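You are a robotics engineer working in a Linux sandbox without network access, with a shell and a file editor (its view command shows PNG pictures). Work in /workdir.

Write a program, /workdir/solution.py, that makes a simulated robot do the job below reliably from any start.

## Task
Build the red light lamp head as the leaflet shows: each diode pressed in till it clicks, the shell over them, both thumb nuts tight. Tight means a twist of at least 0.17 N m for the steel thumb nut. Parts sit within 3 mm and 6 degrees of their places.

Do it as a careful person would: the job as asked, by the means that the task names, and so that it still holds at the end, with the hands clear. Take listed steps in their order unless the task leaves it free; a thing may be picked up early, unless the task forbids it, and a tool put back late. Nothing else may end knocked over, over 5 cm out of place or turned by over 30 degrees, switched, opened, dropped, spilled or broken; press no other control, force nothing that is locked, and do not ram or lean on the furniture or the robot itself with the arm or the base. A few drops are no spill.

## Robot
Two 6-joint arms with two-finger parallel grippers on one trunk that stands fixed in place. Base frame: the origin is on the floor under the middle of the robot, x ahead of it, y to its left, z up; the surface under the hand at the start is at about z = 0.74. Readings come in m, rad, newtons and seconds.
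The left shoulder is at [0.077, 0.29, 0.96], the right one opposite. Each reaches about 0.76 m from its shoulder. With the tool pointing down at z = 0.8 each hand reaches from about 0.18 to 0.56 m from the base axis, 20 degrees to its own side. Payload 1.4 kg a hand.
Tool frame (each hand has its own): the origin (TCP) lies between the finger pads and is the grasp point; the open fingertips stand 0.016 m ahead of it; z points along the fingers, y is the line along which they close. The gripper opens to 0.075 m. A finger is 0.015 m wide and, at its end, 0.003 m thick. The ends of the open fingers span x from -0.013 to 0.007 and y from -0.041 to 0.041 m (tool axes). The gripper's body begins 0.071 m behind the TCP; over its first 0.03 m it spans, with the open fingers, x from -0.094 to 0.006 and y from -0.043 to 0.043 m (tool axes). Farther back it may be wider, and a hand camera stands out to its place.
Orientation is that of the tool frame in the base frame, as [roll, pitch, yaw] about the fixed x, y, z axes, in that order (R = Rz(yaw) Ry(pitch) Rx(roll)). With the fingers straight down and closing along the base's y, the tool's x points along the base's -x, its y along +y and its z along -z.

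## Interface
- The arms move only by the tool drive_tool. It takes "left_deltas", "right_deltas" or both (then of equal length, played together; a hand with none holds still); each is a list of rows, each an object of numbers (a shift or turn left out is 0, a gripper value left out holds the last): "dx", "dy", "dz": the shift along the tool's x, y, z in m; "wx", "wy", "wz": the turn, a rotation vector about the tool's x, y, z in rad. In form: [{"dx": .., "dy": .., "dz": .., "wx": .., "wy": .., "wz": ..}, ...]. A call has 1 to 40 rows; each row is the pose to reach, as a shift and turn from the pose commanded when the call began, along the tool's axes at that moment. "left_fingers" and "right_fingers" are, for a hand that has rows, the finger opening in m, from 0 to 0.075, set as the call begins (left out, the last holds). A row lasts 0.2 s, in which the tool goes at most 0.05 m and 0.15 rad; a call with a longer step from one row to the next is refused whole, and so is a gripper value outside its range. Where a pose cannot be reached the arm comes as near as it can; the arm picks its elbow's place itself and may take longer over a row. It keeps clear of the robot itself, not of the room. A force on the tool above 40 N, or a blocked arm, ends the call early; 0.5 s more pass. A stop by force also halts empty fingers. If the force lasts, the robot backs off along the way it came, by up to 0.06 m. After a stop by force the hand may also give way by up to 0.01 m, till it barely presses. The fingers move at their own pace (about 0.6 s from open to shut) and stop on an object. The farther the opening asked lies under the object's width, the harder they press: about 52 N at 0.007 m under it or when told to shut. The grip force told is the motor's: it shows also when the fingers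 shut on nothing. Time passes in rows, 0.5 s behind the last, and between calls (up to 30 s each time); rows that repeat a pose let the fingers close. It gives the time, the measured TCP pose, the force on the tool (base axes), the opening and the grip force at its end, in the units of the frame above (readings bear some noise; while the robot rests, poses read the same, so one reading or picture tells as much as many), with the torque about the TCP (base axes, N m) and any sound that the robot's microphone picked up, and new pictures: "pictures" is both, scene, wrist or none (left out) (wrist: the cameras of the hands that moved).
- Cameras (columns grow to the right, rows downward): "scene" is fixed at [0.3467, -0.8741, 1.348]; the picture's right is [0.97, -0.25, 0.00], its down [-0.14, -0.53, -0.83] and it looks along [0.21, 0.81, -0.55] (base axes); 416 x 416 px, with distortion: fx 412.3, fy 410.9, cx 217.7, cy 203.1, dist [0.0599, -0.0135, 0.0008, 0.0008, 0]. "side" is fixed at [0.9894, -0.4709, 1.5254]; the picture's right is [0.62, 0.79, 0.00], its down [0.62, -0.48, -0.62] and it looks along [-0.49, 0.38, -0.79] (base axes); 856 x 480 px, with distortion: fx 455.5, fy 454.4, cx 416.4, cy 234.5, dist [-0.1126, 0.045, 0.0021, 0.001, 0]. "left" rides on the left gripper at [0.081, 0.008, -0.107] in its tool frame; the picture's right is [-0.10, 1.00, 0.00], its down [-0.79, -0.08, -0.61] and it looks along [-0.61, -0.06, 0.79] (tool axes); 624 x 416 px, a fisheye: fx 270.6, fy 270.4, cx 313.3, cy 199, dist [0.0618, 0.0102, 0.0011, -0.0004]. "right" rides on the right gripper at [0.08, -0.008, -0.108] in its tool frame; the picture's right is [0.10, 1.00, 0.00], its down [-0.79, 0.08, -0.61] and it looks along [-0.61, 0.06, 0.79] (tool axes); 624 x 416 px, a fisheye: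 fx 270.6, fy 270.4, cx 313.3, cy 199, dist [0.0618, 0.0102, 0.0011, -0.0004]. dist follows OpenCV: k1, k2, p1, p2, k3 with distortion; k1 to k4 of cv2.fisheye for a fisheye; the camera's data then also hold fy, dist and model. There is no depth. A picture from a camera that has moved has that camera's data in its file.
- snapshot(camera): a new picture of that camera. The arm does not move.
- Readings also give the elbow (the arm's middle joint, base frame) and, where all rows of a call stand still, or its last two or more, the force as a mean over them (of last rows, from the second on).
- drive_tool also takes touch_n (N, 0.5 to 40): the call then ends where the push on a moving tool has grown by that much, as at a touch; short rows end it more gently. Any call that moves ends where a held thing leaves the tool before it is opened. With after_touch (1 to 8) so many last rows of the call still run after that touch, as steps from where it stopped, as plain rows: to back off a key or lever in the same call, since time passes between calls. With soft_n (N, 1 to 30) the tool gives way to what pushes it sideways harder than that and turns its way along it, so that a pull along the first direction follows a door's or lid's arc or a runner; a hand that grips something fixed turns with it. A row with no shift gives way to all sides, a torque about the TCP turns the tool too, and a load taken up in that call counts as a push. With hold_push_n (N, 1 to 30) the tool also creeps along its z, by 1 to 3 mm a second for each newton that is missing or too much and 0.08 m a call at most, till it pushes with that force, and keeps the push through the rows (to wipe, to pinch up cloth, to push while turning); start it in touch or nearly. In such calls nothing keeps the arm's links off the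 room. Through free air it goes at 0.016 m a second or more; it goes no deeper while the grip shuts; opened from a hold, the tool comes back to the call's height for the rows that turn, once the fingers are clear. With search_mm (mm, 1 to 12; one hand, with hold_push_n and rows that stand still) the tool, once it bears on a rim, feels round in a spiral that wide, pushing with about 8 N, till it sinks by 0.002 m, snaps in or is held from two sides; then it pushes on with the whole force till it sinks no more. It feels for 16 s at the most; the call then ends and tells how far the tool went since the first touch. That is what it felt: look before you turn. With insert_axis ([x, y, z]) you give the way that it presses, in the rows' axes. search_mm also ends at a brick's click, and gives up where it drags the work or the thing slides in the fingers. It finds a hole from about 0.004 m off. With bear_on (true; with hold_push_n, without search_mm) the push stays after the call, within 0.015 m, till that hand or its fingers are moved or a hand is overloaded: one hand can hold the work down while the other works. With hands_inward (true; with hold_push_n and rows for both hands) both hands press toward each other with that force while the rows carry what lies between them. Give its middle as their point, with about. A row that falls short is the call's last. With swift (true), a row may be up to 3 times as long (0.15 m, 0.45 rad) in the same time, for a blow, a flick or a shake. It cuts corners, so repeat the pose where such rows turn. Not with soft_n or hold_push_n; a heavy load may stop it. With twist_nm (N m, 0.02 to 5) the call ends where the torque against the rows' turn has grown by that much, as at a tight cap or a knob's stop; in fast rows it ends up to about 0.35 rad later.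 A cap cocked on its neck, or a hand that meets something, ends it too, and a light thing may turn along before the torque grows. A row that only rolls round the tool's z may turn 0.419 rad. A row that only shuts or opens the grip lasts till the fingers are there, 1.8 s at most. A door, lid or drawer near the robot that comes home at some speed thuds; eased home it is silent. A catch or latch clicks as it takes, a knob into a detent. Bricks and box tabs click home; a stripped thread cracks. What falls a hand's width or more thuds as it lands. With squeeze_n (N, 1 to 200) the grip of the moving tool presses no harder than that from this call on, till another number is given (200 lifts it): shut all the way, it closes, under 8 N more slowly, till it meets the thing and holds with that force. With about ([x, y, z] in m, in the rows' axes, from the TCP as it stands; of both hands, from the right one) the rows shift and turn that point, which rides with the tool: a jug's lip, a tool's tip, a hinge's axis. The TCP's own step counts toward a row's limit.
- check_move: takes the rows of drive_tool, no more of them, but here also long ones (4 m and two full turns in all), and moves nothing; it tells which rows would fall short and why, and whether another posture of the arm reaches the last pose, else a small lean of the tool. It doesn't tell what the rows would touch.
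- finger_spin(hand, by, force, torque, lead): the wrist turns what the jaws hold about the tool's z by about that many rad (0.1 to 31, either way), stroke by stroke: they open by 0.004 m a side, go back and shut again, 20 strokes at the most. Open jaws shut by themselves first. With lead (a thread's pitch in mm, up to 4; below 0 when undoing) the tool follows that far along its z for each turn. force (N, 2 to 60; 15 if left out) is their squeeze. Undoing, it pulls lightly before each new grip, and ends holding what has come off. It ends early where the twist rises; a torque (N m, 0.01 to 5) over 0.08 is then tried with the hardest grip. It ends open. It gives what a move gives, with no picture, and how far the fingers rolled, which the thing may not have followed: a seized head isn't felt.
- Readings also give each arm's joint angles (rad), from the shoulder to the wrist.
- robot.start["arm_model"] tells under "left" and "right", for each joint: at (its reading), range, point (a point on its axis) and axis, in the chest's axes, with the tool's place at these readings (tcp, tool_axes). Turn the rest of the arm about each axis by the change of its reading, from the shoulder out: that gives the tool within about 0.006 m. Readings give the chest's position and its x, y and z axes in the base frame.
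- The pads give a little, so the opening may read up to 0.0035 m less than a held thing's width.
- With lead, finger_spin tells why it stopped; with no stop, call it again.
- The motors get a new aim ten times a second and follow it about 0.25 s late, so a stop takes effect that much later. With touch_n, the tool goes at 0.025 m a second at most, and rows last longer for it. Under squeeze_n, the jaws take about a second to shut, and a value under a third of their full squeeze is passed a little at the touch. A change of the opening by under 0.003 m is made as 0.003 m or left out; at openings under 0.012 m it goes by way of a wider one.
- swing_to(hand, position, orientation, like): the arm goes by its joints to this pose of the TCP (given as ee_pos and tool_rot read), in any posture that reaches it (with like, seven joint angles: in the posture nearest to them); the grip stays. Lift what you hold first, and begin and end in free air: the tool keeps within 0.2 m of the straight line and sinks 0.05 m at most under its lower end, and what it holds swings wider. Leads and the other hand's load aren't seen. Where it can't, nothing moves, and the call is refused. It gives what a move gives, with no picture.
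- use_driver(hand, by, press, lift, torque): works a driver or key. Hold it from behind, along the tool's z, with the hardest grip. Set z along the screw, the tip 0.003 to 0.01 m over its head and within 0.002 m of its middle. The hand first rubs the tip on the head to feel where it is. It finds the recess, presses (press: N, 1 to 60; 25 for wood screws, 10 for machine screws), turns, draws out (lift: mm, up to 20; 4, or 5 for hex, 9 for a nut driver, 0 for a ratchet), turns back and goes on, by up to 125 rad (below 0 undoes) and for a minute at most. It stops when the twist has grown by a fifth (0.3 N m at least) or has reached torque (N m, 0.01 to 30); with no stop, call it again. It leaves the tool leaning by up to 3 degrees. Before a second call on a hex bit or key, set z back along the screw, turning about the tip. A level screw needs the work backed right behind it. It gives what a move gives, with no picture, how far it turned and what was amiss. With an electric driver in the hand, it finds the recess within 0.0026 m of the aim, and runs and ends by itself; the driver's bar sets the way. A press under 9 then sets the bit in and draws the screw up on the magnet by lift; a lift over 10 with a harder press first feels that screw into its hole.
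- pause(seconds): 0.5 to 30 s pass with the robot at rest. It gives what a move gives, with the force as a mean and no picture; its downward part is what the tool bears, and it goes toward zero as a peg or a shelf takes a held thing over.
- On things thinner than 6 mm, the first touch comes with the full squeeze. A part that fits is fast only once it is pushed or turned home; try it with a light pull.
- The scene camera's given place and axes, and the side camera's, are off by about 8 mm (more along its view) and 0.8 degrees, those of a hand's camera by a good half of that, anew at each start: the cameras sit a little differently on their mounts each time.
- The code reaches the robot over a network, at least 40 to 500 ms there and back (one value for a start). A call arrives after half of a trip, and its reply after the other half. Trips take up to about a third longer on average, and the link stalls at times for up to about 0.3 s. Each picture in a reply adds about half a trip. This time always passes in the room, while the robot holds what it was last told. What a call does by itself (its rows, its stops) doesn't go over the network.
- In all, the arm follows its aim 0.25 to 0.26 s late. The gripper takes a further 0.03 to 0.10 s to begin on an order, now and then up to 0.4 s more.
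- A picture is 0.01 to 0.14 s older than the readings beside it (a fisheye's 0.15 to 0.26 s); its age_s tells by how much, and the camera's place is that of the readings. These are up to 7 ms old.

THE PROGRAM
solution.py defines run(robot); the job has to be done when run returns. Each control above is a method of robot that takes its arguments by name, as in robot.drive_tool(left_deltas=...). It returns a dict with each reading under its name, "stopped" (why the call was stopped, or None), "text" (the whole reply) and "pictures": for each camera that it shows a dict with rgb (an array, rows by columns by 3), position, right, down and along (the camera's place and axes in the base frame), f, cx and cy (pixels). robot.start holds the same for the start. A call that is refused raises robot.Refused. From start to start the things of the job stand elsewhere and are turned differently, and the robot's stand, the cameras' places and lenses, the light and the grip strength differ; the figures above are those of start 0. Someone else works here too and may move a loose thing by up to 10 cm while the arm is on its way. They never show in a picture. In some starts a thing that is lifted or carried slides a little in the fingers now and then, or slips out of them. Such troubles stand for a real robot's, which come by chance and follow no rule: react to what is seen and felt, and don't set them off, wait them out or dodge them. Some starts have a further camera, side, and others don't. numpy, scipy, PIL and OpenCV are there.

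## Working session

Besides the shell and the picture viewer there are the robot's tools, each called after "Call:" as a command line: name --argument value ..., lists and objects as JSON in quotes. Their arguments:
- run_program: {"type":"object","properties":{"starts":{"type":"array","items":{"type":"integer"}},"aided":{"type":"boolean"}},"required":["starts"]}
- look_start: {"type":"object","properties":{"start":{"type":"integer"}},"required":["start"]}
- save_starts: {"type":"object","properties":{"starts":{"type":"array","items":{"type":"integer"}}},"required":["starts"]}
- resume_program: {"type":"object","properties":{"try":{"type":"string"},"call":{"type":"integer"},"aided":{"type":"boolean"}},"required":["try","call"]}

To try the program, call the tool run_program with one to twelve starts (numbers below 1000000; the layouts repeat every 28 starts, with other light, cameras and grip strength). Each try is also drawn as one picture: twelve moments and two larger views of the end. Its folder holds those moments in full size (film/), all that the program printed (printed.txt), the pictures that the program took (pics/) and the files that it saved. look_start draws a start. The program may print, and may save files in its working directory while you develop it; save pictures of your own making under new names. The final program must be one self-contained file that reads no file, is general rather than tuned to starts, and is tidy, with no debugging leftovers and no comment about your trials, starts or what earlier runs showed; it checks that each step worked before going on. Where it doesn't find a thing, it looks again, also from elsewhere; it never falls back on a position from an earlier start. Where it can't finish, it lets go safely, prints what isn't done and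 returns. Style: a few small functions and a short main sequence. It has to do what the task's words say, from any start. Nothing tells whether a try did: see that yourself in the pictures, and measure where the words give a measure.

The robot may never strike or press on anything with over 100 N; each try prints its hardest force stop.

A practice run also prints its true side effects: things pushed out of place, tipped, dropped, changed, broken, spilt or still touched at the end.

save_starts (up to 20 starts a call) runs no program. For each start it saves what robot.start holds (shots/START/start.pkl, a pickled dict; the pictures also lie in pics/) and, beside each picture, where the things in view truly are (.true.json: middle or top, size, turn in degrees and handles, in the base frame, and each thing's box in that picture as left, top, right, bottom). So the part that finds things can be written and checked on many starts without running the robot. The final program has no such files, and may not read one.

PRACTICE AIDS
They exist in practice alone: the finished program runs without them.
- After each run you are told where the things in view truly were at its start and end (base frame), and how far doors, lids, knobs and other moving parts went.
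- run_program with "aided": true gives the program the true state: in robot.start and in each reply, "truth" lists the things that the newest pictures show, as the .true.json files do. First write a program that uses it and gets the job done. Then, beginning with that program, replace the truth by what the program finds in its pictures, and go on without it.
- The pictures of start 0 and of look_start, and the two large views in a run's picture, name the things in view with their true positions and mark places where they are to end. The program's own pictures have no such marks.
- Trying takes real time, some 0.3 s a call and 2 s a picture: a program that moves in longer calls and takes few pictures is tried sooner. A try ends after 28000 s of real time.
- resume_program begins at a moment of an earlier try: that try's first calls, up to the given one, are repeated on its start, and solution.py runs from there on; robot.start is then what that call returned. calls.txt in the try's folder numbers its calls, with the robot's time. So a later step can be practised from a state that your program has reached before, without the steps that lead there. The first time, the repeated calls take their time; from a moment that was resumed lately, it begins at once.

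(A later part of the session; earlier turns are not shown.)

```bash
cd /workdir/dev && cat handle.py nuts.py main.py
```

```text
from calib import *
from partsv import *

# ---------------------------------------------------------------- taking and setting down

def holds(arm):
    """Whether the fingers still close on the held thing; if not, the hand counts as empty."""
    if arm.held and abs(arm.opening + 0.0012 - arm.held.width) > 0.003:
        say('   LOST', arm.held.kind, arm.opening)  #dbg
        arm.held = None
    return bool(arm.held)


def let_go(arm, opening):
    arm.grip(opening)
    arm.held = None
    arm.rise(0.035)


def take(arm, thing, opening, squeeze, sighted):
    """Takes a thing by its planned grasp, and tells whether it came along; sighted gives its pose anew from a last picture."""
    arm.travel(shifted(thing.T @ inv(thing.grasp), UP * 0.028), fingers=opening)
    seen = sighted(arm.look())
    if seen is None:
        say('   not there')  #dbg
        return False
    goal = seen @ inv(thing.grasp)
    arm.move(shifted(goal, UP * 0.018))
    arm.settle(shifted(goal, UP * 0.018), 0.001, 3)
    if not arm.move(goal, pace=0.004, touch_n=5)['stopped']:
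        arm.settle(goal, tries=3)
    say('   take: seen shift', (seen - thing.T)[:3, 3] * 1e3, 'miss', untwist(inv(goal) @ arm.T) * [1e3, 1e3, 1e3, 57, 57, 57], 'F', arm.force)  #dbg
    if arm.T[2, 3] - goal[2, 3] < 0.003:
        arm.held, thing.grasp = thing, pose((inv(arm.T) @ seen)[:3, 3] * [1, 0, 1], thing.grasp[:3, :3])
        arm.grip(0, squeeze_n=squeeze)
    if not holds(arm):
        let_go(arm, opening)
        return False
    arm.things.remove(thing)
    arm.rise(0.03)
    return holds(arm)


def set_down(arm, goal):
    """Lowers the held thing till it rests, with the hand at about the goal, and lets go; tells whether it was still held."""
    thing = arm.held
    arm.travel(shifted(goal, UP * 0.02))
    if not holds(arm):
        return False
    arm.move(shifted(goal, UP * 0.006), pace=0.008)
    arm.move(shifted(goal, UP * -0.008), pace=0.0015, touch_n=2)
    say('   down: miss', untwist(inv(goal) @ arm.T) * [1e3, 1e3, 1e3, 57, 57, 57], 'dz %.1f' % ((arm.T - goal)[2, 3] * 1e3), 'F', arm.force)  #dbg
    thing.T = arm.T @ thing.grasp
    arm.things.append(thing)
    let_go(arm, thing.width + 0.016)
    return True


# ---------------------------------------------------------------- step 2: look round, and draw the sink near to both hands

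def nearer_arm(arm, p, favour):
    """Of the calibrated arms the one that stands nearer to a point; this one wins unless it is farther by the favour."""
    return min(arm, arm.other, key=lambda a: norm((p - a.chain.base)[:2]) - favour * (a is arm) + (not a.model.sightings))


def resight_sink(view, sink):
    """Brings the sink's place up to date, and gives its pose just as this view shows it, or None."""
    empty = [k for k in range(len(SOCKETS)) if k not in sink.filled]
    found = empty and track_sink(view, sink.T, empty, (0.01, 0.01, 0.002, 0.004, 0.004, 0.05), 0)
    match, T = (1, found[0]) if found else track(view, sink.parts, sink.T)
    sink.match = match  #dbg
    if match > 0.48:
        sink.T = on_table(*T[:2, 3], yaw_of(T))
        return pose(T[:3, 3], sink.T[:3, :3])


def search_sink(view, sink, reach):
    """Like resight_sink, for a sink that may have moved by so much."""
    seen, known = resight_sink(view, sink), sink.T
    if seen is None:
        feature, z = (white, BOARD_TOP + 2 * SHELL_HALF) if sink.covered else (green, BOARD_TOP)
        sink.T = nearer_twin(find_rectangle([view], feature, BOARD_HALF, z, sink.at[:2], (reach, reach))[1], known)
        seen = resight_sink(view, sink)
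        sink.T = known if seen is None else sink.T
    return seen


def refind_sink(arm, sink):
    """Looks for the sink where it was and round about, till it shows."""
    views = []
    for k in range(6):
        views.append(arm.look_at(sink.at + circle(12, 0.05 + 0.02 * k, BOARD_TOP), views, 0.2 + 0.015 * k))
        if search_sink(views[-1], sink, 0.15) is not None:
            return True
        say('   sink not seen %.2f' % sink.match)  #dbg
    raise Stuck('the heat sink was lost from sight')


def survey(arm, sink, alone=False):
    """Looks over the whole table with both hands, or over its middle with this one alone, and finds all loose things anew."""
    views, things = [], arm.things
    for hand in [arm] if alone else [arm, arm.other]:
        across = np.arange(-0.3, 0.21, 0.04) if alone else np.arange(0, 0.47, 0.04) * hand.chain.sign - 0.09
        views += hand.survey(np.stack(grid(np.arange(0.22, 0.66, 0.04), across, [TABLE + 0.01]), -1), 6, 0.25)
    if all(resight_sink(view, sink) is None for view in sorted(views, key=lambda view: norm(view.eye - sink.at))[:4]):
        refind_sink(nearer_arm(hand, sink.at, 0.1), sink)
    things[:] = [sink] + (find_tray(views, 'tray', (0.5, 0.1)) or of_kind(things, 'tray')) + (find_tray(views, 'dish', (0.5, -0.33)) or of_kind(things, 'dish'))
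    things += [] if sink.covered else find_shell(views)
    things += find_nuts(views, (0.42, -0.09), (0.25, 0.48), things)
    missing = len(SOCKETS) - len(sink.filled)
    diodes = find_diodes(views, (0.42, -0.09), (0.25, 0.48), things) if missing else []
    aside = [d for d in diodes if sink.distance(d.at[None]) > 0.015]
    things += aside if len(aside) >= missing else diodes
    say('survey t=%.0f' % hand.reply['clock'], [(d.colour[0], *(d.at * 1e3).round().astype(int).tolist(), round(float(d.match), 2)) for d in of_kind(things, 'diode')])  #dbg


def long_grasps(top, depths):
    """Poses in the hand of the sink or the shell, held across its width so deep under its top, and a cost for each."""
    side, tilt, depth, along = grid((0, np.pi), rad(np.arange(-10, 41, 5)), depths, (-0.012, -0.006, 0, 0.006, 0.012))
    R = facing(side, tilt)
    return inv(pose(np.stack([along, 0 * along, top - depth], -1) - R @ [0, 0, TIP], R)), abs(tilt) + 40 * abs(along)


def bench_cost(left, right, places):
    """A cost for how well both hands work on the sink at these places."""
    cost = 8 * norm(places[:, :2, 3] - [0.32, -0.06]) + np.sin(yaw_of(places) - rad(40)) ** 2
    for arm, points in ((left, SOCKETS[[0, 1, 6, 7]]), (right, STUDS)):
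        for p in apply(places, points + UP * 0.02).swapaxes(0, 1):
            cost += 5 * np.maximum(0.45 - arm.model.room(pose(p, facing(arm.outward(p)))), 0) + 30 * np.maximum(BEAM_X + 0.085 - p[:, 0], 0)
    return cost


def free_places(things, half):
    """Places on the near part of the table for a flat thing of this half size, and a cost for what lies close by."""
    places = on_table(*grid(np.arange(0.26, 0.43, 0.02), np.arange(-0.3, 0.1, 0.02), rad(np.arange(-180, 180, 10))))
    gaps = clearance([Thing(t.kind, shifted(t.T, UP * 0.03)) for t in things], places, plane(pose(), 0.038, half, 0.014).reshape(-1, 3))
    return places[gaps > 0.008], 3 * (1 - gaps[gaps > 0.008] / 0.03) ** 2


def draw_sink_near(left, right, sink):
    """Carries the sink to the bench, where both hands reach it from above."""
    for _ in range(6):
        refind_sink(nearer_arm(right, sink.at, 0.1), sink)
        places, cost = free_places([t for t in right.things if t is not sink], BOARD_HALF)
        cost += bench_cost(left, right, places)
        if bench_cost(left, right, sink.T[None]) < cost.min() + 0.5:
            say('bench', sink.at * 1e3, np.degrees(yaw_of(sink.T)), cost.min())  #dbg
            return
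        arm = nearer_arm(right, sink.at, 0.03)
        good, (grasps, awkward) = np.argsort(cost)[:150], long_grasps(BOARD_TOP, (0.013, 0.018))
        poses = sink.T @ inv(grasps)
        onward = lambda k: [min(cost[good] - cost.min() + arm.rate(places[good] @ inv(g), hand_points(OPEN)[::5], 0.004, [sink])) for g in grasps[k]]
        k = arm.choose(poses, awkward, lambda k: arm.rate(poses[k], hand_points(OPEN), 0.005) + onward(k))
        sink.grasp, sink.width = None if k is None else grasps[k], 2 * BOARD_HALF[1]
        if k is not None and take(arm, sink, OPEN, 35, lambda view: resight_sink(view, sink)):
            poses = places @ inv(sink.grasp)
            k = arm.choose(poses, cost, lambda k: arm.rate(poses[k], hand_points(OPEN), 0.004))
            set_down(arm, shifted(arm.T, -UP * 0.025) if k is None else poses[k])
            sink.T = on_table(*(arm.T @ sink.grasp)[:2, 3], yaw_of(arm.T @ sink.grasp))
        arm.things += [sink] * (sink not in arm.things)
    raise Stuck('the heat sink could not be drawn near')


def prepare(robot, left, right, sink):
    """Calibrates the arms, draws the sink near and finds the parts."""
    TAG[0] = 'cal'  #dbg
    calibrate_arms((left, right), sink, lambda: spot_sink(robot, (left, right), sink))
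    TAG[0] = 'sink'  #dbg
    survey(nearer_arm(right, sink.at, 0.03), sink, alone=True)
    draw_sink_near(left, right, sink)
    TAG[0] = 'recal'  #dbg
    calibrate_arms((right, left), sink, lambda: refind_sink(nearer_arm(right, sink.at, 0.1), sink))
    TAG[0] = 'survey'  #dbg
    survey(left, sink)
from shell import *

# ---------------------------------------------------------------- step 5: the thumb nuts

# A nut drops onto its stud till the thread takes, so far above its seat; it then runs freely for most of that.
THREAD, PITCH, FREE_RUN = 0.005, 0.0008, 34
# The twist that a nut has to withstand, with a margin over the 0.17 N m asked for.
TIGHT = 0.23
NUT_SEAT, NUT_IN_HAND, NUT_OPENING = BOARD_TOP + 2 * SHELL_HALF + NUT_HALF, 0.0155, 2 * NUT_RADIUS + 0.014


def roll_range(arm, sink, p):
    """The first and last heading of the widest clockwise turn that the upright hand can make at a point."""
    headings = arm.outward(p) + np.arange(2.3, -2.3, -0.05)
    blocked = np.flatnonzero(np.r_[True, arm.rate(pose(p, facing(headings)), BODY, 0.015, [sink]) > 0.5, True])
    k = np.diff(blocked).argmax()
    if blocked[k + 1] - blocked[k] < 20:
        raise Stuck('the hand cannot turn a nut where the lamp stands')
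    return headings[blocked[k]], headings[blocked[k + 1] - 2]


def heading_near(arm, like):
    """The upright hand's heading, within half a turn of a given one."""
    return like + np.angle(np.exp(1j * (yaw_of(arm.T) + np.pi - like)))


def roll(arm, p, first, last, **options):
    """Turns the upright hand about a point from one heading to another; gives how far it got clockwise."""
    arm.follow(pose(p, facing(np.r_[np.linspace(first, last, int(abs(last - first) / 0.13) + 2)[1:], last])), **options)
    return first - heading_near(arm, (first + last) / 2)


class Nut:
    """A nut on its stud: which arm has turned it how far, and the twists that the wrist read while it ran freely."""

    def __init__(self, sink, stud):
        self.sink, self.stud, self.arm, self.turned, self.idle = sink, stud, None, 0, []

    @property
    def middle(self):
        return self.stud * [1, 1, 0] + UP * (NUT_SEAT + max(THREAD - self.turned * PITCH / (2 * np.pi), 0))


def start_nut(arm, nut):
    """Drops the upright nut in the hand onto its stud and turns it till the thread takes; tells whether it went on."""
    nut.arm, nut.turned, nut.idle = arm, 0, []
    first, last = roll_range(arm, nut.sink, apply(nut.sink.T, nut.middle) + UP * NUT_IN_HAND)
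    home = hover(arm, nut.sink, nut.middle, first)
    if home is None:
        return False
    arm.push(7, search_mm=4)
    say('   dropped', (arm.T - home)[:3, 3] * 1e3, arm.force)  #dbg
    if arm.T[2, 3] - home[2, 3] > 0.004 or not holds(arm):
        arm.rise(0.03)
        return False
    nut.turned = roll(arm, arm.T[:3, 3], first, last, hold_push_n=5)
    say('   first turn %.1f' % nut.turned, (arm.T - home)[:3, 3] * 1e3, arm.force, arm.moment * 100)  #dbg
    release_nut(arm)
    return True


def release_nut(arm):
    arm.push(1.5)
    arm.drive([shifted(arm.aim, UP * 0.002)] * 3, NUT_OPENING)
    arm.held = None
    arm.rise(0.012)
    arm.catch_up()


def turn_back(arm, sink, grip):
    """Turns the open hand back above a point of the lamp; gives that point as a picture shows it, and the range of the turn."""
    for _ in range(5):
        p = apply(sink.T, grip)
        first, last = roll_range(arm, sink, p)
        if norm(arm.T[:3, 3] - p - UP * 0.014) > 0.015:
            arm.travel(pose(p + UP * 0.03, facing(first)), fingers=NUT_OPENING)
        roll(arm, p + UP * 0.014, heading_near(arm, (first + last) / 2), first)
        arm.catch_up()
        S = search_sink(arm.look(), sink, 0.12)
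        if S is not None and norm(apply(S, grip) - p) < 0.01:
            return apply(S, grip), first, last
        say('   no lamp %.2f' % sink.match)  #dbg
        arm.rise(0.03)
        refind_sink(arm, sink)
    return p, first, last


def grip_nut(arm, nut):
    """Grips a nut on its stud with the wrist turned back; gives the hand's place and the range of its turn, or None."""
    for _ in range(3):
        p, first, last = turn_back(arm, nut.sink, nut.middle + UP * NUT_IN_HAND)
        say('   regrip t=%.0f match %.2f yaw %.1f' % (arm.reply['clock'], nut.sink.match, np.degrees(yaw_of(nut.sink.T))), p * 1e3, truth_of('sink', 'nut', p))  #dbg
        T = pose(p, facing(first))
        arm.follow([pose(np.r_[p[:2], arm.T[2, 3]], T[:3, :3]), shifted(T, UP * 0.012), T, T], pace=0.005)
        arm.settle(T, tries=2)
        arm.grip(0)
        if abs(arm.opening + 0.0012 - 2 * NUT_RADIUS) < 0.003:
            return p, first, last
        say('   bad grip', arm.opening)  #dbg
        release_nut(arm)


def run_down(arm, nut):
    """Turns a started nut in long light strokes to just above its seat; tells whether it stayed on its stud."""
    for _ in range(40):
        grip = grip_nut(arm, nut)
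        if not grip:
            return False
        p, first, last = grip
        nut.turned += roll(arm, p, first, max(last, first + nut.turned - FREE_RUN), hold_push_n=4)
        nut.idle.append(arm.torque)
        say('   stroke to %.1f' % nut.turned, (arm.T[:3, 3] - p) * 1e3, arm.force, 'Mz %.2f' % arm.torque)  #dbg
        release_nut(arm)
        if nut.turned > FREE_RUN - 0.5:
            return True
    raise Stuck('a nut could not be turned')


def twist_on(arm, nut, p, heading, last):
    """Turns the gripped nut by small steps, bearing down so that the lamp stays; yields the twist against each step."""
    resisted = 0
    arm.push(14)
    while heading - 0.2 > last and resisted < 6 and arm.T[2, 3] > p[2] - 0.005 and not arm.reply['stopped']:
        turned = roll(arm, np.r_[p[:2], arm.T[2, 3]], heading, heading - 0.2, hold_push_n=14 + resisted)
        felt = arm.torque - np.median(nut.idle)
        heading, nut.turned, resisted = heading - turned, nut.turned + turned, resisted + (felt > TIGHT / 2)
        say('   step %.2f turned %.1f twist %.2f' % (turned, nut.turned, felt), (arm.T[:3, 3] - p) * 1e3, arm.force, 'open %.1f' % (arm.opening * 1e3))  #dbg
        yield felt


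def tighten(arm, nut):
    """Turns a nut on till it has withstood the twist twice; tells whether it did."""
    withstood = 0
    for _ in range(20):
        grip = grip_nut(arm, nut)
        if not grip:
            return False
        for felt in twist_on(arm, nut, *grip):
            withstood += felt > TIGHT
            if withstood == 2:
                break
        release_nut(arm)
        if withstood == 2:
            if VIEWS[-1].truth: arm.look(); say('   tight', truth_of('sink', 'nut', grip[0]))  #dbg
            arm.rise(0.03)
            return True
    raise Stuck('a nut did not get tight')


def fit_nuts(left, right, sink):
    """Fits both nuts, and goes over the first again since the second may have eased it."""
    nuts = [Nut(sink, stud) for stud in STUDS]
    for nut in nuts:
        TAG[0] = 'nut%d' % (nut.stud[0] > 0)  #dbg
        draw_sink_near(left, right, sink)
        fit_part(left, right, sink, 'nut', 'steel', lambda arm: start_nut(arm, nut) and run_down(arm, nut) and tighten(arm, nut))
        sink.add_nut(nut.stud)
        say('DONE nut', 'real %.0f' % (time.time() - T0))  #dbg
    draw_sink_near(left, right, sink)
    if not tighten(nuts[0].arm, nuts[0]):
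        raise Stuck('the first nut could not be checked again')
from nuts import *

# ---------------------------------------------------------------- the job

def withdraw(arm):
    """Lowers whatever the hand still holds till it rests, lets go, and takes the hand clear."""
    if holds(arm):
        arm.move(shifted(arm.T, UP * (TABLE + TIP - arm.T[2, 3])), pace=0.004, touch_n=3)
        let_go(arm, arm.held.width + 0.016)
    if not arm.parked:
        arm.rise(0.03)
        arm.park()


def run(robot):
    np.random.seed(0)
    sink = Sink()
    things = [sink]
    left, right = Arm(robot, 'left', things), Arm(robot, 'right', things)
    left.other, right.other = right, left
    try:
        prepare(robot, left, right, sink)
        fit_diodes(left, right, sink)
        keep(left, right, sink, 'diodes')  #dbg
        fit_the_shell(left, right, sink)
        keep(left, right, sink, 'shell')  #dbg
        fit_nuts(left, right, sink)
    except (Stuck, robot.Refused) as reason:
        print('Not done: %s. Still to fit: %d diodes, %d shell, %d nuts.' % (reason, len(SOCKETS) - len(sink.filled), not sink.covered, len(STUDS) - sink.tight))
    finally:  #dbg
        dump(S=sink.T, models=(left.model.x, right.model.x), kept=KEPT)  #dbg
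    withdraw(left)
    withdraw(right)
```

```bash
cd /workdir/dev && cat room.py arm.py
```

```text
from sinkv import *

# ---------------------------------------------------------------- the things and the hand as solids

# Each solid in mm: middle (x, y), half length, half width, corner radius, foot, top, wall (0: full).
SOLIDS = {'sink': [(0, 0, 95, 28, 0, 0, 27.5, 0), (-78, 0, 8, 8, 8, 0, 54, 0), (78, 0, 8, 8, 8, 0, 54, 0)],
          'tray': [(0, 0, 110, 65, 14, 0, 12.5, 2.5), (0, 0, 110, 65, 14, 0, 4, 0), (0, 0, 89, 43, 0, 0, 13, 0)],
          'dish': [(0, 0, 115, 85, 14, 0, 12, 2.5), (0, 0, 115, 85, 14, 0, 4, 0)],
          'shell': [(0, 0, 95, 28, 0, -7, 7, 0)],
          'nut': [(0, 0, 12.3, 12.3, 12.3, -7, 7, 0)],
          'diode': [(0, 0, 8, 8, 8, -5.5, 12, 0), (0, 0, 3.5, 3.5, 3.5, -12.5, 0, 0)]}
LEAFLET_X, BEAM_X, BEAM_TOP, ARM_FOOT = 0.67, 0.172, 0.88, (0.057, 0.29)
TIP, OPEN = 0.016, 0.075
# A finger's sections in mm: z, where it ends toward -x, and its thickness. Toward +x it ends at FINGER_BACK.
FINGER = np.array([(16, -4.7, 2.7), (13, -7.4, 3.2), (9, -11, 4), (4, -15.6, 4.8), (-2, -21, 6), (-8, -26.5, 7),
                   (-20, -37, 12.5), (-34, -50, 18.5), (-47, -62, 24), (-61, -75, 26)]) * MM
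FINGER_BACK = 0.0065
BODY = np.array([(x, y, z) for x, z in [(-50, -55), (-64, -54), (-79, -54), (-93, -53), (-93, -68), (-94, -84), (-94, -100)]
                 for y in np.linspace(-45, 45, 9)] + [(x, y, z) for x, z in [(88, -88), (110, -125)] for y in (-25, 0, 25)]) * MM
# The wrist's motor, from the wrist's hub along its axis.
HOUSING = np.concatenate([circle(10, 0.04, along) for along in (0.06, 0.085, 0.11)])[:, ::-1]


def finger_points(opening):
    return np.array([(x, s * (opening / 2 + y), z) for z, end, thick in FINGER for x in np.linspace(end, FINGER_BACK, 5)
                     for y in (0, thick) for s in (-1, 1)])


def hand_points(opening):
    return np.r_[finger_points(opening), BODY]


def hand_outlines(opening):
    """The outlines of the fingers and of the gripper's body as the hand's camera sees them."""
    finger = np.array([(FINGER_BACK, thick, z) for z, _, thick in FINGER] + [(end, 0, z) for z, end, _ in FINGER[::-1]]
                      + [(FINGER_BACK, 0, TIP)]) + [0, opening / 2, 0]
    half = max(0.044, opening / 2 + 0.026)
    return [finger, finger * [1, -1, 1], np.c_[[FINGER_BACK] * 4, [-half, half, half, -half], [-0.06, -0.06, -0.14, -0.14]]]


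class Thing:
    """A thing seen at the pose T. Once planned: its pose in the hand, the width held, and the hand's tilt at which it is upright."""

    def __init__(self, kind, T, colour=None, match=1):
        self.kind, self.T, self.colour, self.match, self.solids, self.tries = kind, T, colour, match, list(SOLIDS[kind]), 0
        self.grasp = self.width = self.tilt = None

    @property
    def at(self):
        return self.T[:3, 3]

    def distance(self, P):
        x, y, z = (apply(inv(self.T), P) / MM).T
        nearest = np.inf
        for x0, y0, length, width, radius, foot, top, wall in self.solids:
            a, b = abs(x - x0) - length + radius, abs(y - y0) - width + radius
            a = np.hypot(np.maximum(a, 0), np.maximum(b, 0)) + np.minimum(np.maximum(a, b), 0) - radius
            a, b = abs(a + wall / 2) - wall / 2 if wall else a, np.maximum(z - top, foot - z)
            nearest = np.minimum(nearest, np.hypot(np.maximum(a, 0), np.maximum(b, 0)) + np.minimum(np.maximum(a, b), 0))
        return nearest * MM

    def corners(self, count=24):
        """Points round the foot and the top of its solids, in its own frame."""
        around = circle(count) @ turn(np.pi / count)
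        return np.concatenate([np.sign(around) * [length - radius, width - radius, 0] + around * radius + [x, y, z]
                               for x, y, length, width, radius, foot, top, _ in self.solids for z in (foot, top)]) * MM


def of_kind(things, *kinds):
    return [t for t in things if t.kind in kinds]


def clearance(things, poses, points, enough=0.03):
    """How near the points, carried by each of the poses, come to the table, the leaflet, the robot and the things."""
    P = apply(poses, points)
    x, y, z = np.moveaxis(P, -1, 0)
    robot = np.minimum(np.maximum(x - BEAM_X, z - BEAM_TOP), np.hypot(x - ARM_FOOT[0], abs(y) - ARM_FOOT[1]) - 0.08)
    gaps = np.minimum(np.minimum(z - TABLE, LEAFLET_X + 0.25 * (z - TABLE) - x), robot)
    for thing in things:
        low, high = (f(apply(thing.T, thing.corners(8)), 0) for f in (np.min, np.max))
        near = (P[..., 2] < high[2] + enough) & (abs(P[..., :2] - (low + high)[:2] / 2) < (high - low)[:2] / 2 + enough).all(-1)
        gaps[near] = np.minimum(gaps[near], thing.distance(P[near]))
    return np.minimum(gaps.min(-1), enough)
from model import *

# ---------------------------------------------------------------- moving and looking

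class Arm:
    """One arm, moved and read in true poses, among the known things."""

    def __init__(self, robot, side, things):
        self.robot, self.side, self.things, self.model = robot, side, things, ArmModel(robot.start, side)
        self.chain, self.other, self.parked, self.held, self.clicks = self.model.chain, None, False, None, 0
        self.q = self.chain.solve(read_pose(robot.start, side))[0]
        self.note(robot.start)
        self.aim = self.read

    def note(self, reply):
        self.reply, self.read = reply, read_pose(reply, self.side)
        motors = self.chain.solve(self.read)[0]
        self.q = np.clip(self.q, motors - self.model.PLAY, motors + self.model.PLAY)
        self.opening, self.clicks = reply[self.side + '_opening'], self.clicks + ('snap' in reply['text'])
        self.torque = reply[self.side + '_moment'][2]
        self.force, self.moment = np.array(reply[self.side + '_ft_force']), np.array(reply[self.side + '_moment'])  #dbg
        trace(self, reply)  #dbg
        return reply

    @property
    def T(self):
        return self.model.tool(self.q)

    def drive(self, aims, fingers=None, pace=0.04, **options):
        """Sends poses in the motors' own terms, with further rows between those that lie far apart."""
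        if fingers is not None:
            options[self.side + '_fingers'] = float(np.clip(fingers, 0, OPEN))
        way = []
        for start, goal in zip([self.aim] + aims, aims):
            step = untwist(inv(start) @ goal)
            n = int(max(norm(step[:3]) / pace, norm(step[3:]) / 0.135)) + 1
            way += [start @ twist(step * k / n) for k in range(1, n + 1)]
        for rows in (way[k:k + 40] for k in range(0, len(way), 40)):
            options[self.side + '_deltas'] = [dict(zip(('dx', 'dy', 'dz', 'wx', 'wy', 'wz'), untwist(inv(self.aim) @ T).tolist())) for T in rows]
            reply, self.aim = self.note(self.robot.drive_tool(**options)), rows[-1]
            if reply['stopped'] or 'hold_push_n' in options:
                self.aim = self.read
                break
        return reply

    def follow(self, poses, **options):
        return self.drive([self.chain.fk(self.model.joints(T)) for T in poses], **options)

    def move(self, T, pace=0.015, **options):
        return self.follow([T, T], pace=pace, **options)

    def push(self, force, **options):
        """Presses downward, and keeps pressing."""
        return self.drive([self.aim] * 7, hold_push_n=force, **options)

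    def rise(self, height, **options):
        return self.drive([shifted(self.aim, UP * height)] * 2, pace=0.008, **options)

    def catch_up(self):
        """In free air, draws what is known of the commanded pose toward the readings; tells whether it was far off."""
        lag = untwist(inv(self.aim) @ self.read)
        far = norm(lag[:3]) > 0.006 or norm(lag[3:]) > 0.02
        self.aim = self.aim @ twist(lag * (1 if far else 0.25))
        return far

    def gaps(self, poses, points, enough=0.03, without=()):
        """The clearance of points of the hand, and of the wrist's motor, at each of the poses."""
        things = [t for t in self.things if t not in without]
        return np.minimum(clearance(things, poses, points, enough), clearance(things, self.chain.hub(poses), HOUSING, enough))

    def arch(self, goal):
        """Poses on the way by the joints to a goal, with the shoulder or the elbow lifted enough to pass the things."""
        start, points, s = self.chain.solve(self.aim)[0], hand_points(self.opening), np.linspace(0, 1, 25)
        points = np.r_[points, apply(self.held.grasp, self.held.corners(8))] if self.held else points
        true = lambda q: self.model.tool(np.clip(q, *self.chain.range.T))
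        ways = []
        for lift, joint in [(0, 1), *((lift, joint) for lift in (0.05, 0.1, 0.17, 0.27, 0.4) for joint in (1, 2))]:
            way = start + np.outer(s, goal - start) - np.outer(abs(np.sin(np.pi * s)) ** 0.7, np.eye(6)[joint] * lift)
            gaps = self.gaps(np.array([true(q) for q in way]), points)
            spare = (gaps - np.minimum(0.024, np.minimum(gaps[0] + 0.08 * s, gaps[-1] + 0.08 * (1 - s)))).min()
            ways.append((-spare, len(ways), way))
            if spare > -0.002:
                break
        if min(ways)[0] > 0.008: say('   tight way', min(ways)[:2])  #dbg
        return np.clip(min(ways)[2], *self.chain.range.T)

    def travel(self, T, **options):
        """Goes to a pose in free air, with the other arm out of the way."""
        self.other.park()
        self.parked = False
        self.swing(T, **options)

    def park(self):
        if not self.parked:
            self.swing(pose([0.22, 0.43 * self.chain.sign, 0.95], facing(0)))
            self.parked = True

    def swing(self, T, **options):
        """Goes to a pose in an arch, and once more if the arm ends elsewhere."""
        self.catch_up()
        for _ in range(2):
            way = self.arch(self.model.joints(T))
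            poses = [self.chain.fk(q) for q in way]
            steps = np.array([untwist(inv(a) @ b) for a, b in zip(poses, poses[1:])])
            rows = np.r_[0, np.cumsum(np.maximum(norm(steps[:, :3]) / 0.03, norm(steps[:, 3:]) / 0.12) + 0.01)]
            at = np.r_[np.linspace(0, rows[-1], int(rows[-1]) + 2)[1:], rows[-1]]
            self.drive([self.chain.fk(q) for q in np.transpose([np.interp(at, rows, q) for q in way.T])], **options)
            if self.reply['stopped']:
                self.rise(0.05)
            elif not self.catch_up():
                break
            say('   travel missed', (self.T[:3, 3] - T[:3, 3]) * 1e3, T[:3, 3] * 1e3, np.degrees(way[-1]))  #dbg

    def settle(self, T, within=0.0007, tries=5):
        """Works off what the joints' friction leaves of the way to T."""
        for _ in range(tries):
            miss = T[:3, 3] - self.T[:3, 3]
            if norm(miss) < within:
                break
            self.drive([shifted(self.aim, 0.5 * np.clip(miss, -0.004, 0.004))])

    def grip(self, opening, **options):
        return self.drive([self.aim] * 3, opening, **options)

    def look(self):
        reply = self.robot.snapshot(camera=self.side)
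        view = View(reply['pictures'][self.side])
        view.q, view.T = self.q, self.T @ self.model.mount()
        view.hide(apply(inv(self.model.mount()), P) for P in hand_outlines(self.opening))
        trace_view(view, reply, self)  #dbg
        return view

    def outward(self, P):
        """The heading from the shoulder to points."""
        return np.arctan2(P[..., 1] - self.chain.base[1], P[..., 0] - self.chain.base[0])

    def rate(self, poses, points, wanted, without=()):
        """A cost of each pose, for nearness to the joints' limits and for less than the wanted clearance."""
        room, cost = self.model.room(poses), np.full(len(poses), np.inf)
        reached = room > 0.03
        gaps = self.gaps(poses[reached], points, wanted, without)
        cost[reached] = np.where(gaps > wanted / 8, 4 * (1 - gaps / wanted) ** 2, np.inf)
        return cost + 4 * np.maximum(0.25 - room, 0) + 9 * self.model.doubt(poses)

    def choose(self, poses, cost, further):
        """The index of the pose that costs least, or None; further rates some of them, given by their indices."""
        cost = cost + 0.12 * abs(self.chain.solve(poses)[0] - self.q).max(-1) + np.random.uniform(0, 0.1, len(poses))
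        order = np.argsort(np.where(self.model.room(poses) > 0.03, cost, np.inf))
        best = np.inf, -1
        for some in (order[k:k + 300] for k in range(0, len(order), 300)):
            if cost[some[0]] >= best[0]:
                break
            best = min(best, *zip(cost[some] + further(some), some))
        self.cost = best[0]  #dbg
        return best[1] if np.isfinite(best[0]) else None

    def look_at(self, points, earlier=(), near=0.15):
        """A picture that adds as much as may be to what the earlier ones show of the points, from about so near."""
        points, count = np.reshape(points, (-1, 3)), 2500
        heading, tilt, x, z = np.random.uniform([-np.pi, -0.5, -0.5, 0.85], [np.pi, 0.75, -0.1, 1.6], (count, 4)).T
        R, eye = facing(heading, tilt), self.model.mount()[:3, 3]
        sight = eye + unit(np.stack([x - 0.15, 0 * x, 1 + 0 * x], -1)) * (z * near)[:, None]
        poses = pose(points[np.random.randint(len(points), size=count)] - np.einsum('nij,nj->ni', R, sight), R)
        cameras, lens = poses @ self.model.mount(), self.model.lens
        lens.hide(apply(inv(self.model.mount()), P) for P in hand_outlines(OPEN + 0.002) + hand_outlines(OPEN - 0.025))
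        away = cameras[:, None, :3, 3] - points
        gain = lens.shows(lens.lens(apply(inv(cameras), points))) * worth(away, near)
        for view in earlier:
            alike = np.clip(np.sum(unit(away) * unit(view.eye - points), -1), 0.5, 1)
            gain *= 1 - view.shows(view.pixels(points)) * np.sqrt(worth(view.eye - points, near)) * 0.95 * alike
        cost = 4 - 4 * gain.sum(1) / (gain.sum(1).max() + 1e-9) + 12 * self.model.doubt(poses)
        k = self.choose(poses, cost, lambda k: self.rate(poses[k], hand_points(OPEN), 0.03))
        if k is None:
            raise Stuck('the hand finds no place to look from')
        self.travel(poses[k], fingers=OPEN)
        return self.look()

    def survey(self, points, count, near):
        views = []
        for _ in range(count):
            views.append(self.look_at(points, views, near))
        return views


def worth(away, near):
    """How good a look at a point is from a camera that lies so far away from it."""
    return np.minimum(near / norm(away), 1) ** 1.5 * np.clip((unit(away)[..., 2] - 0.4) * 4, 0, 1)
```

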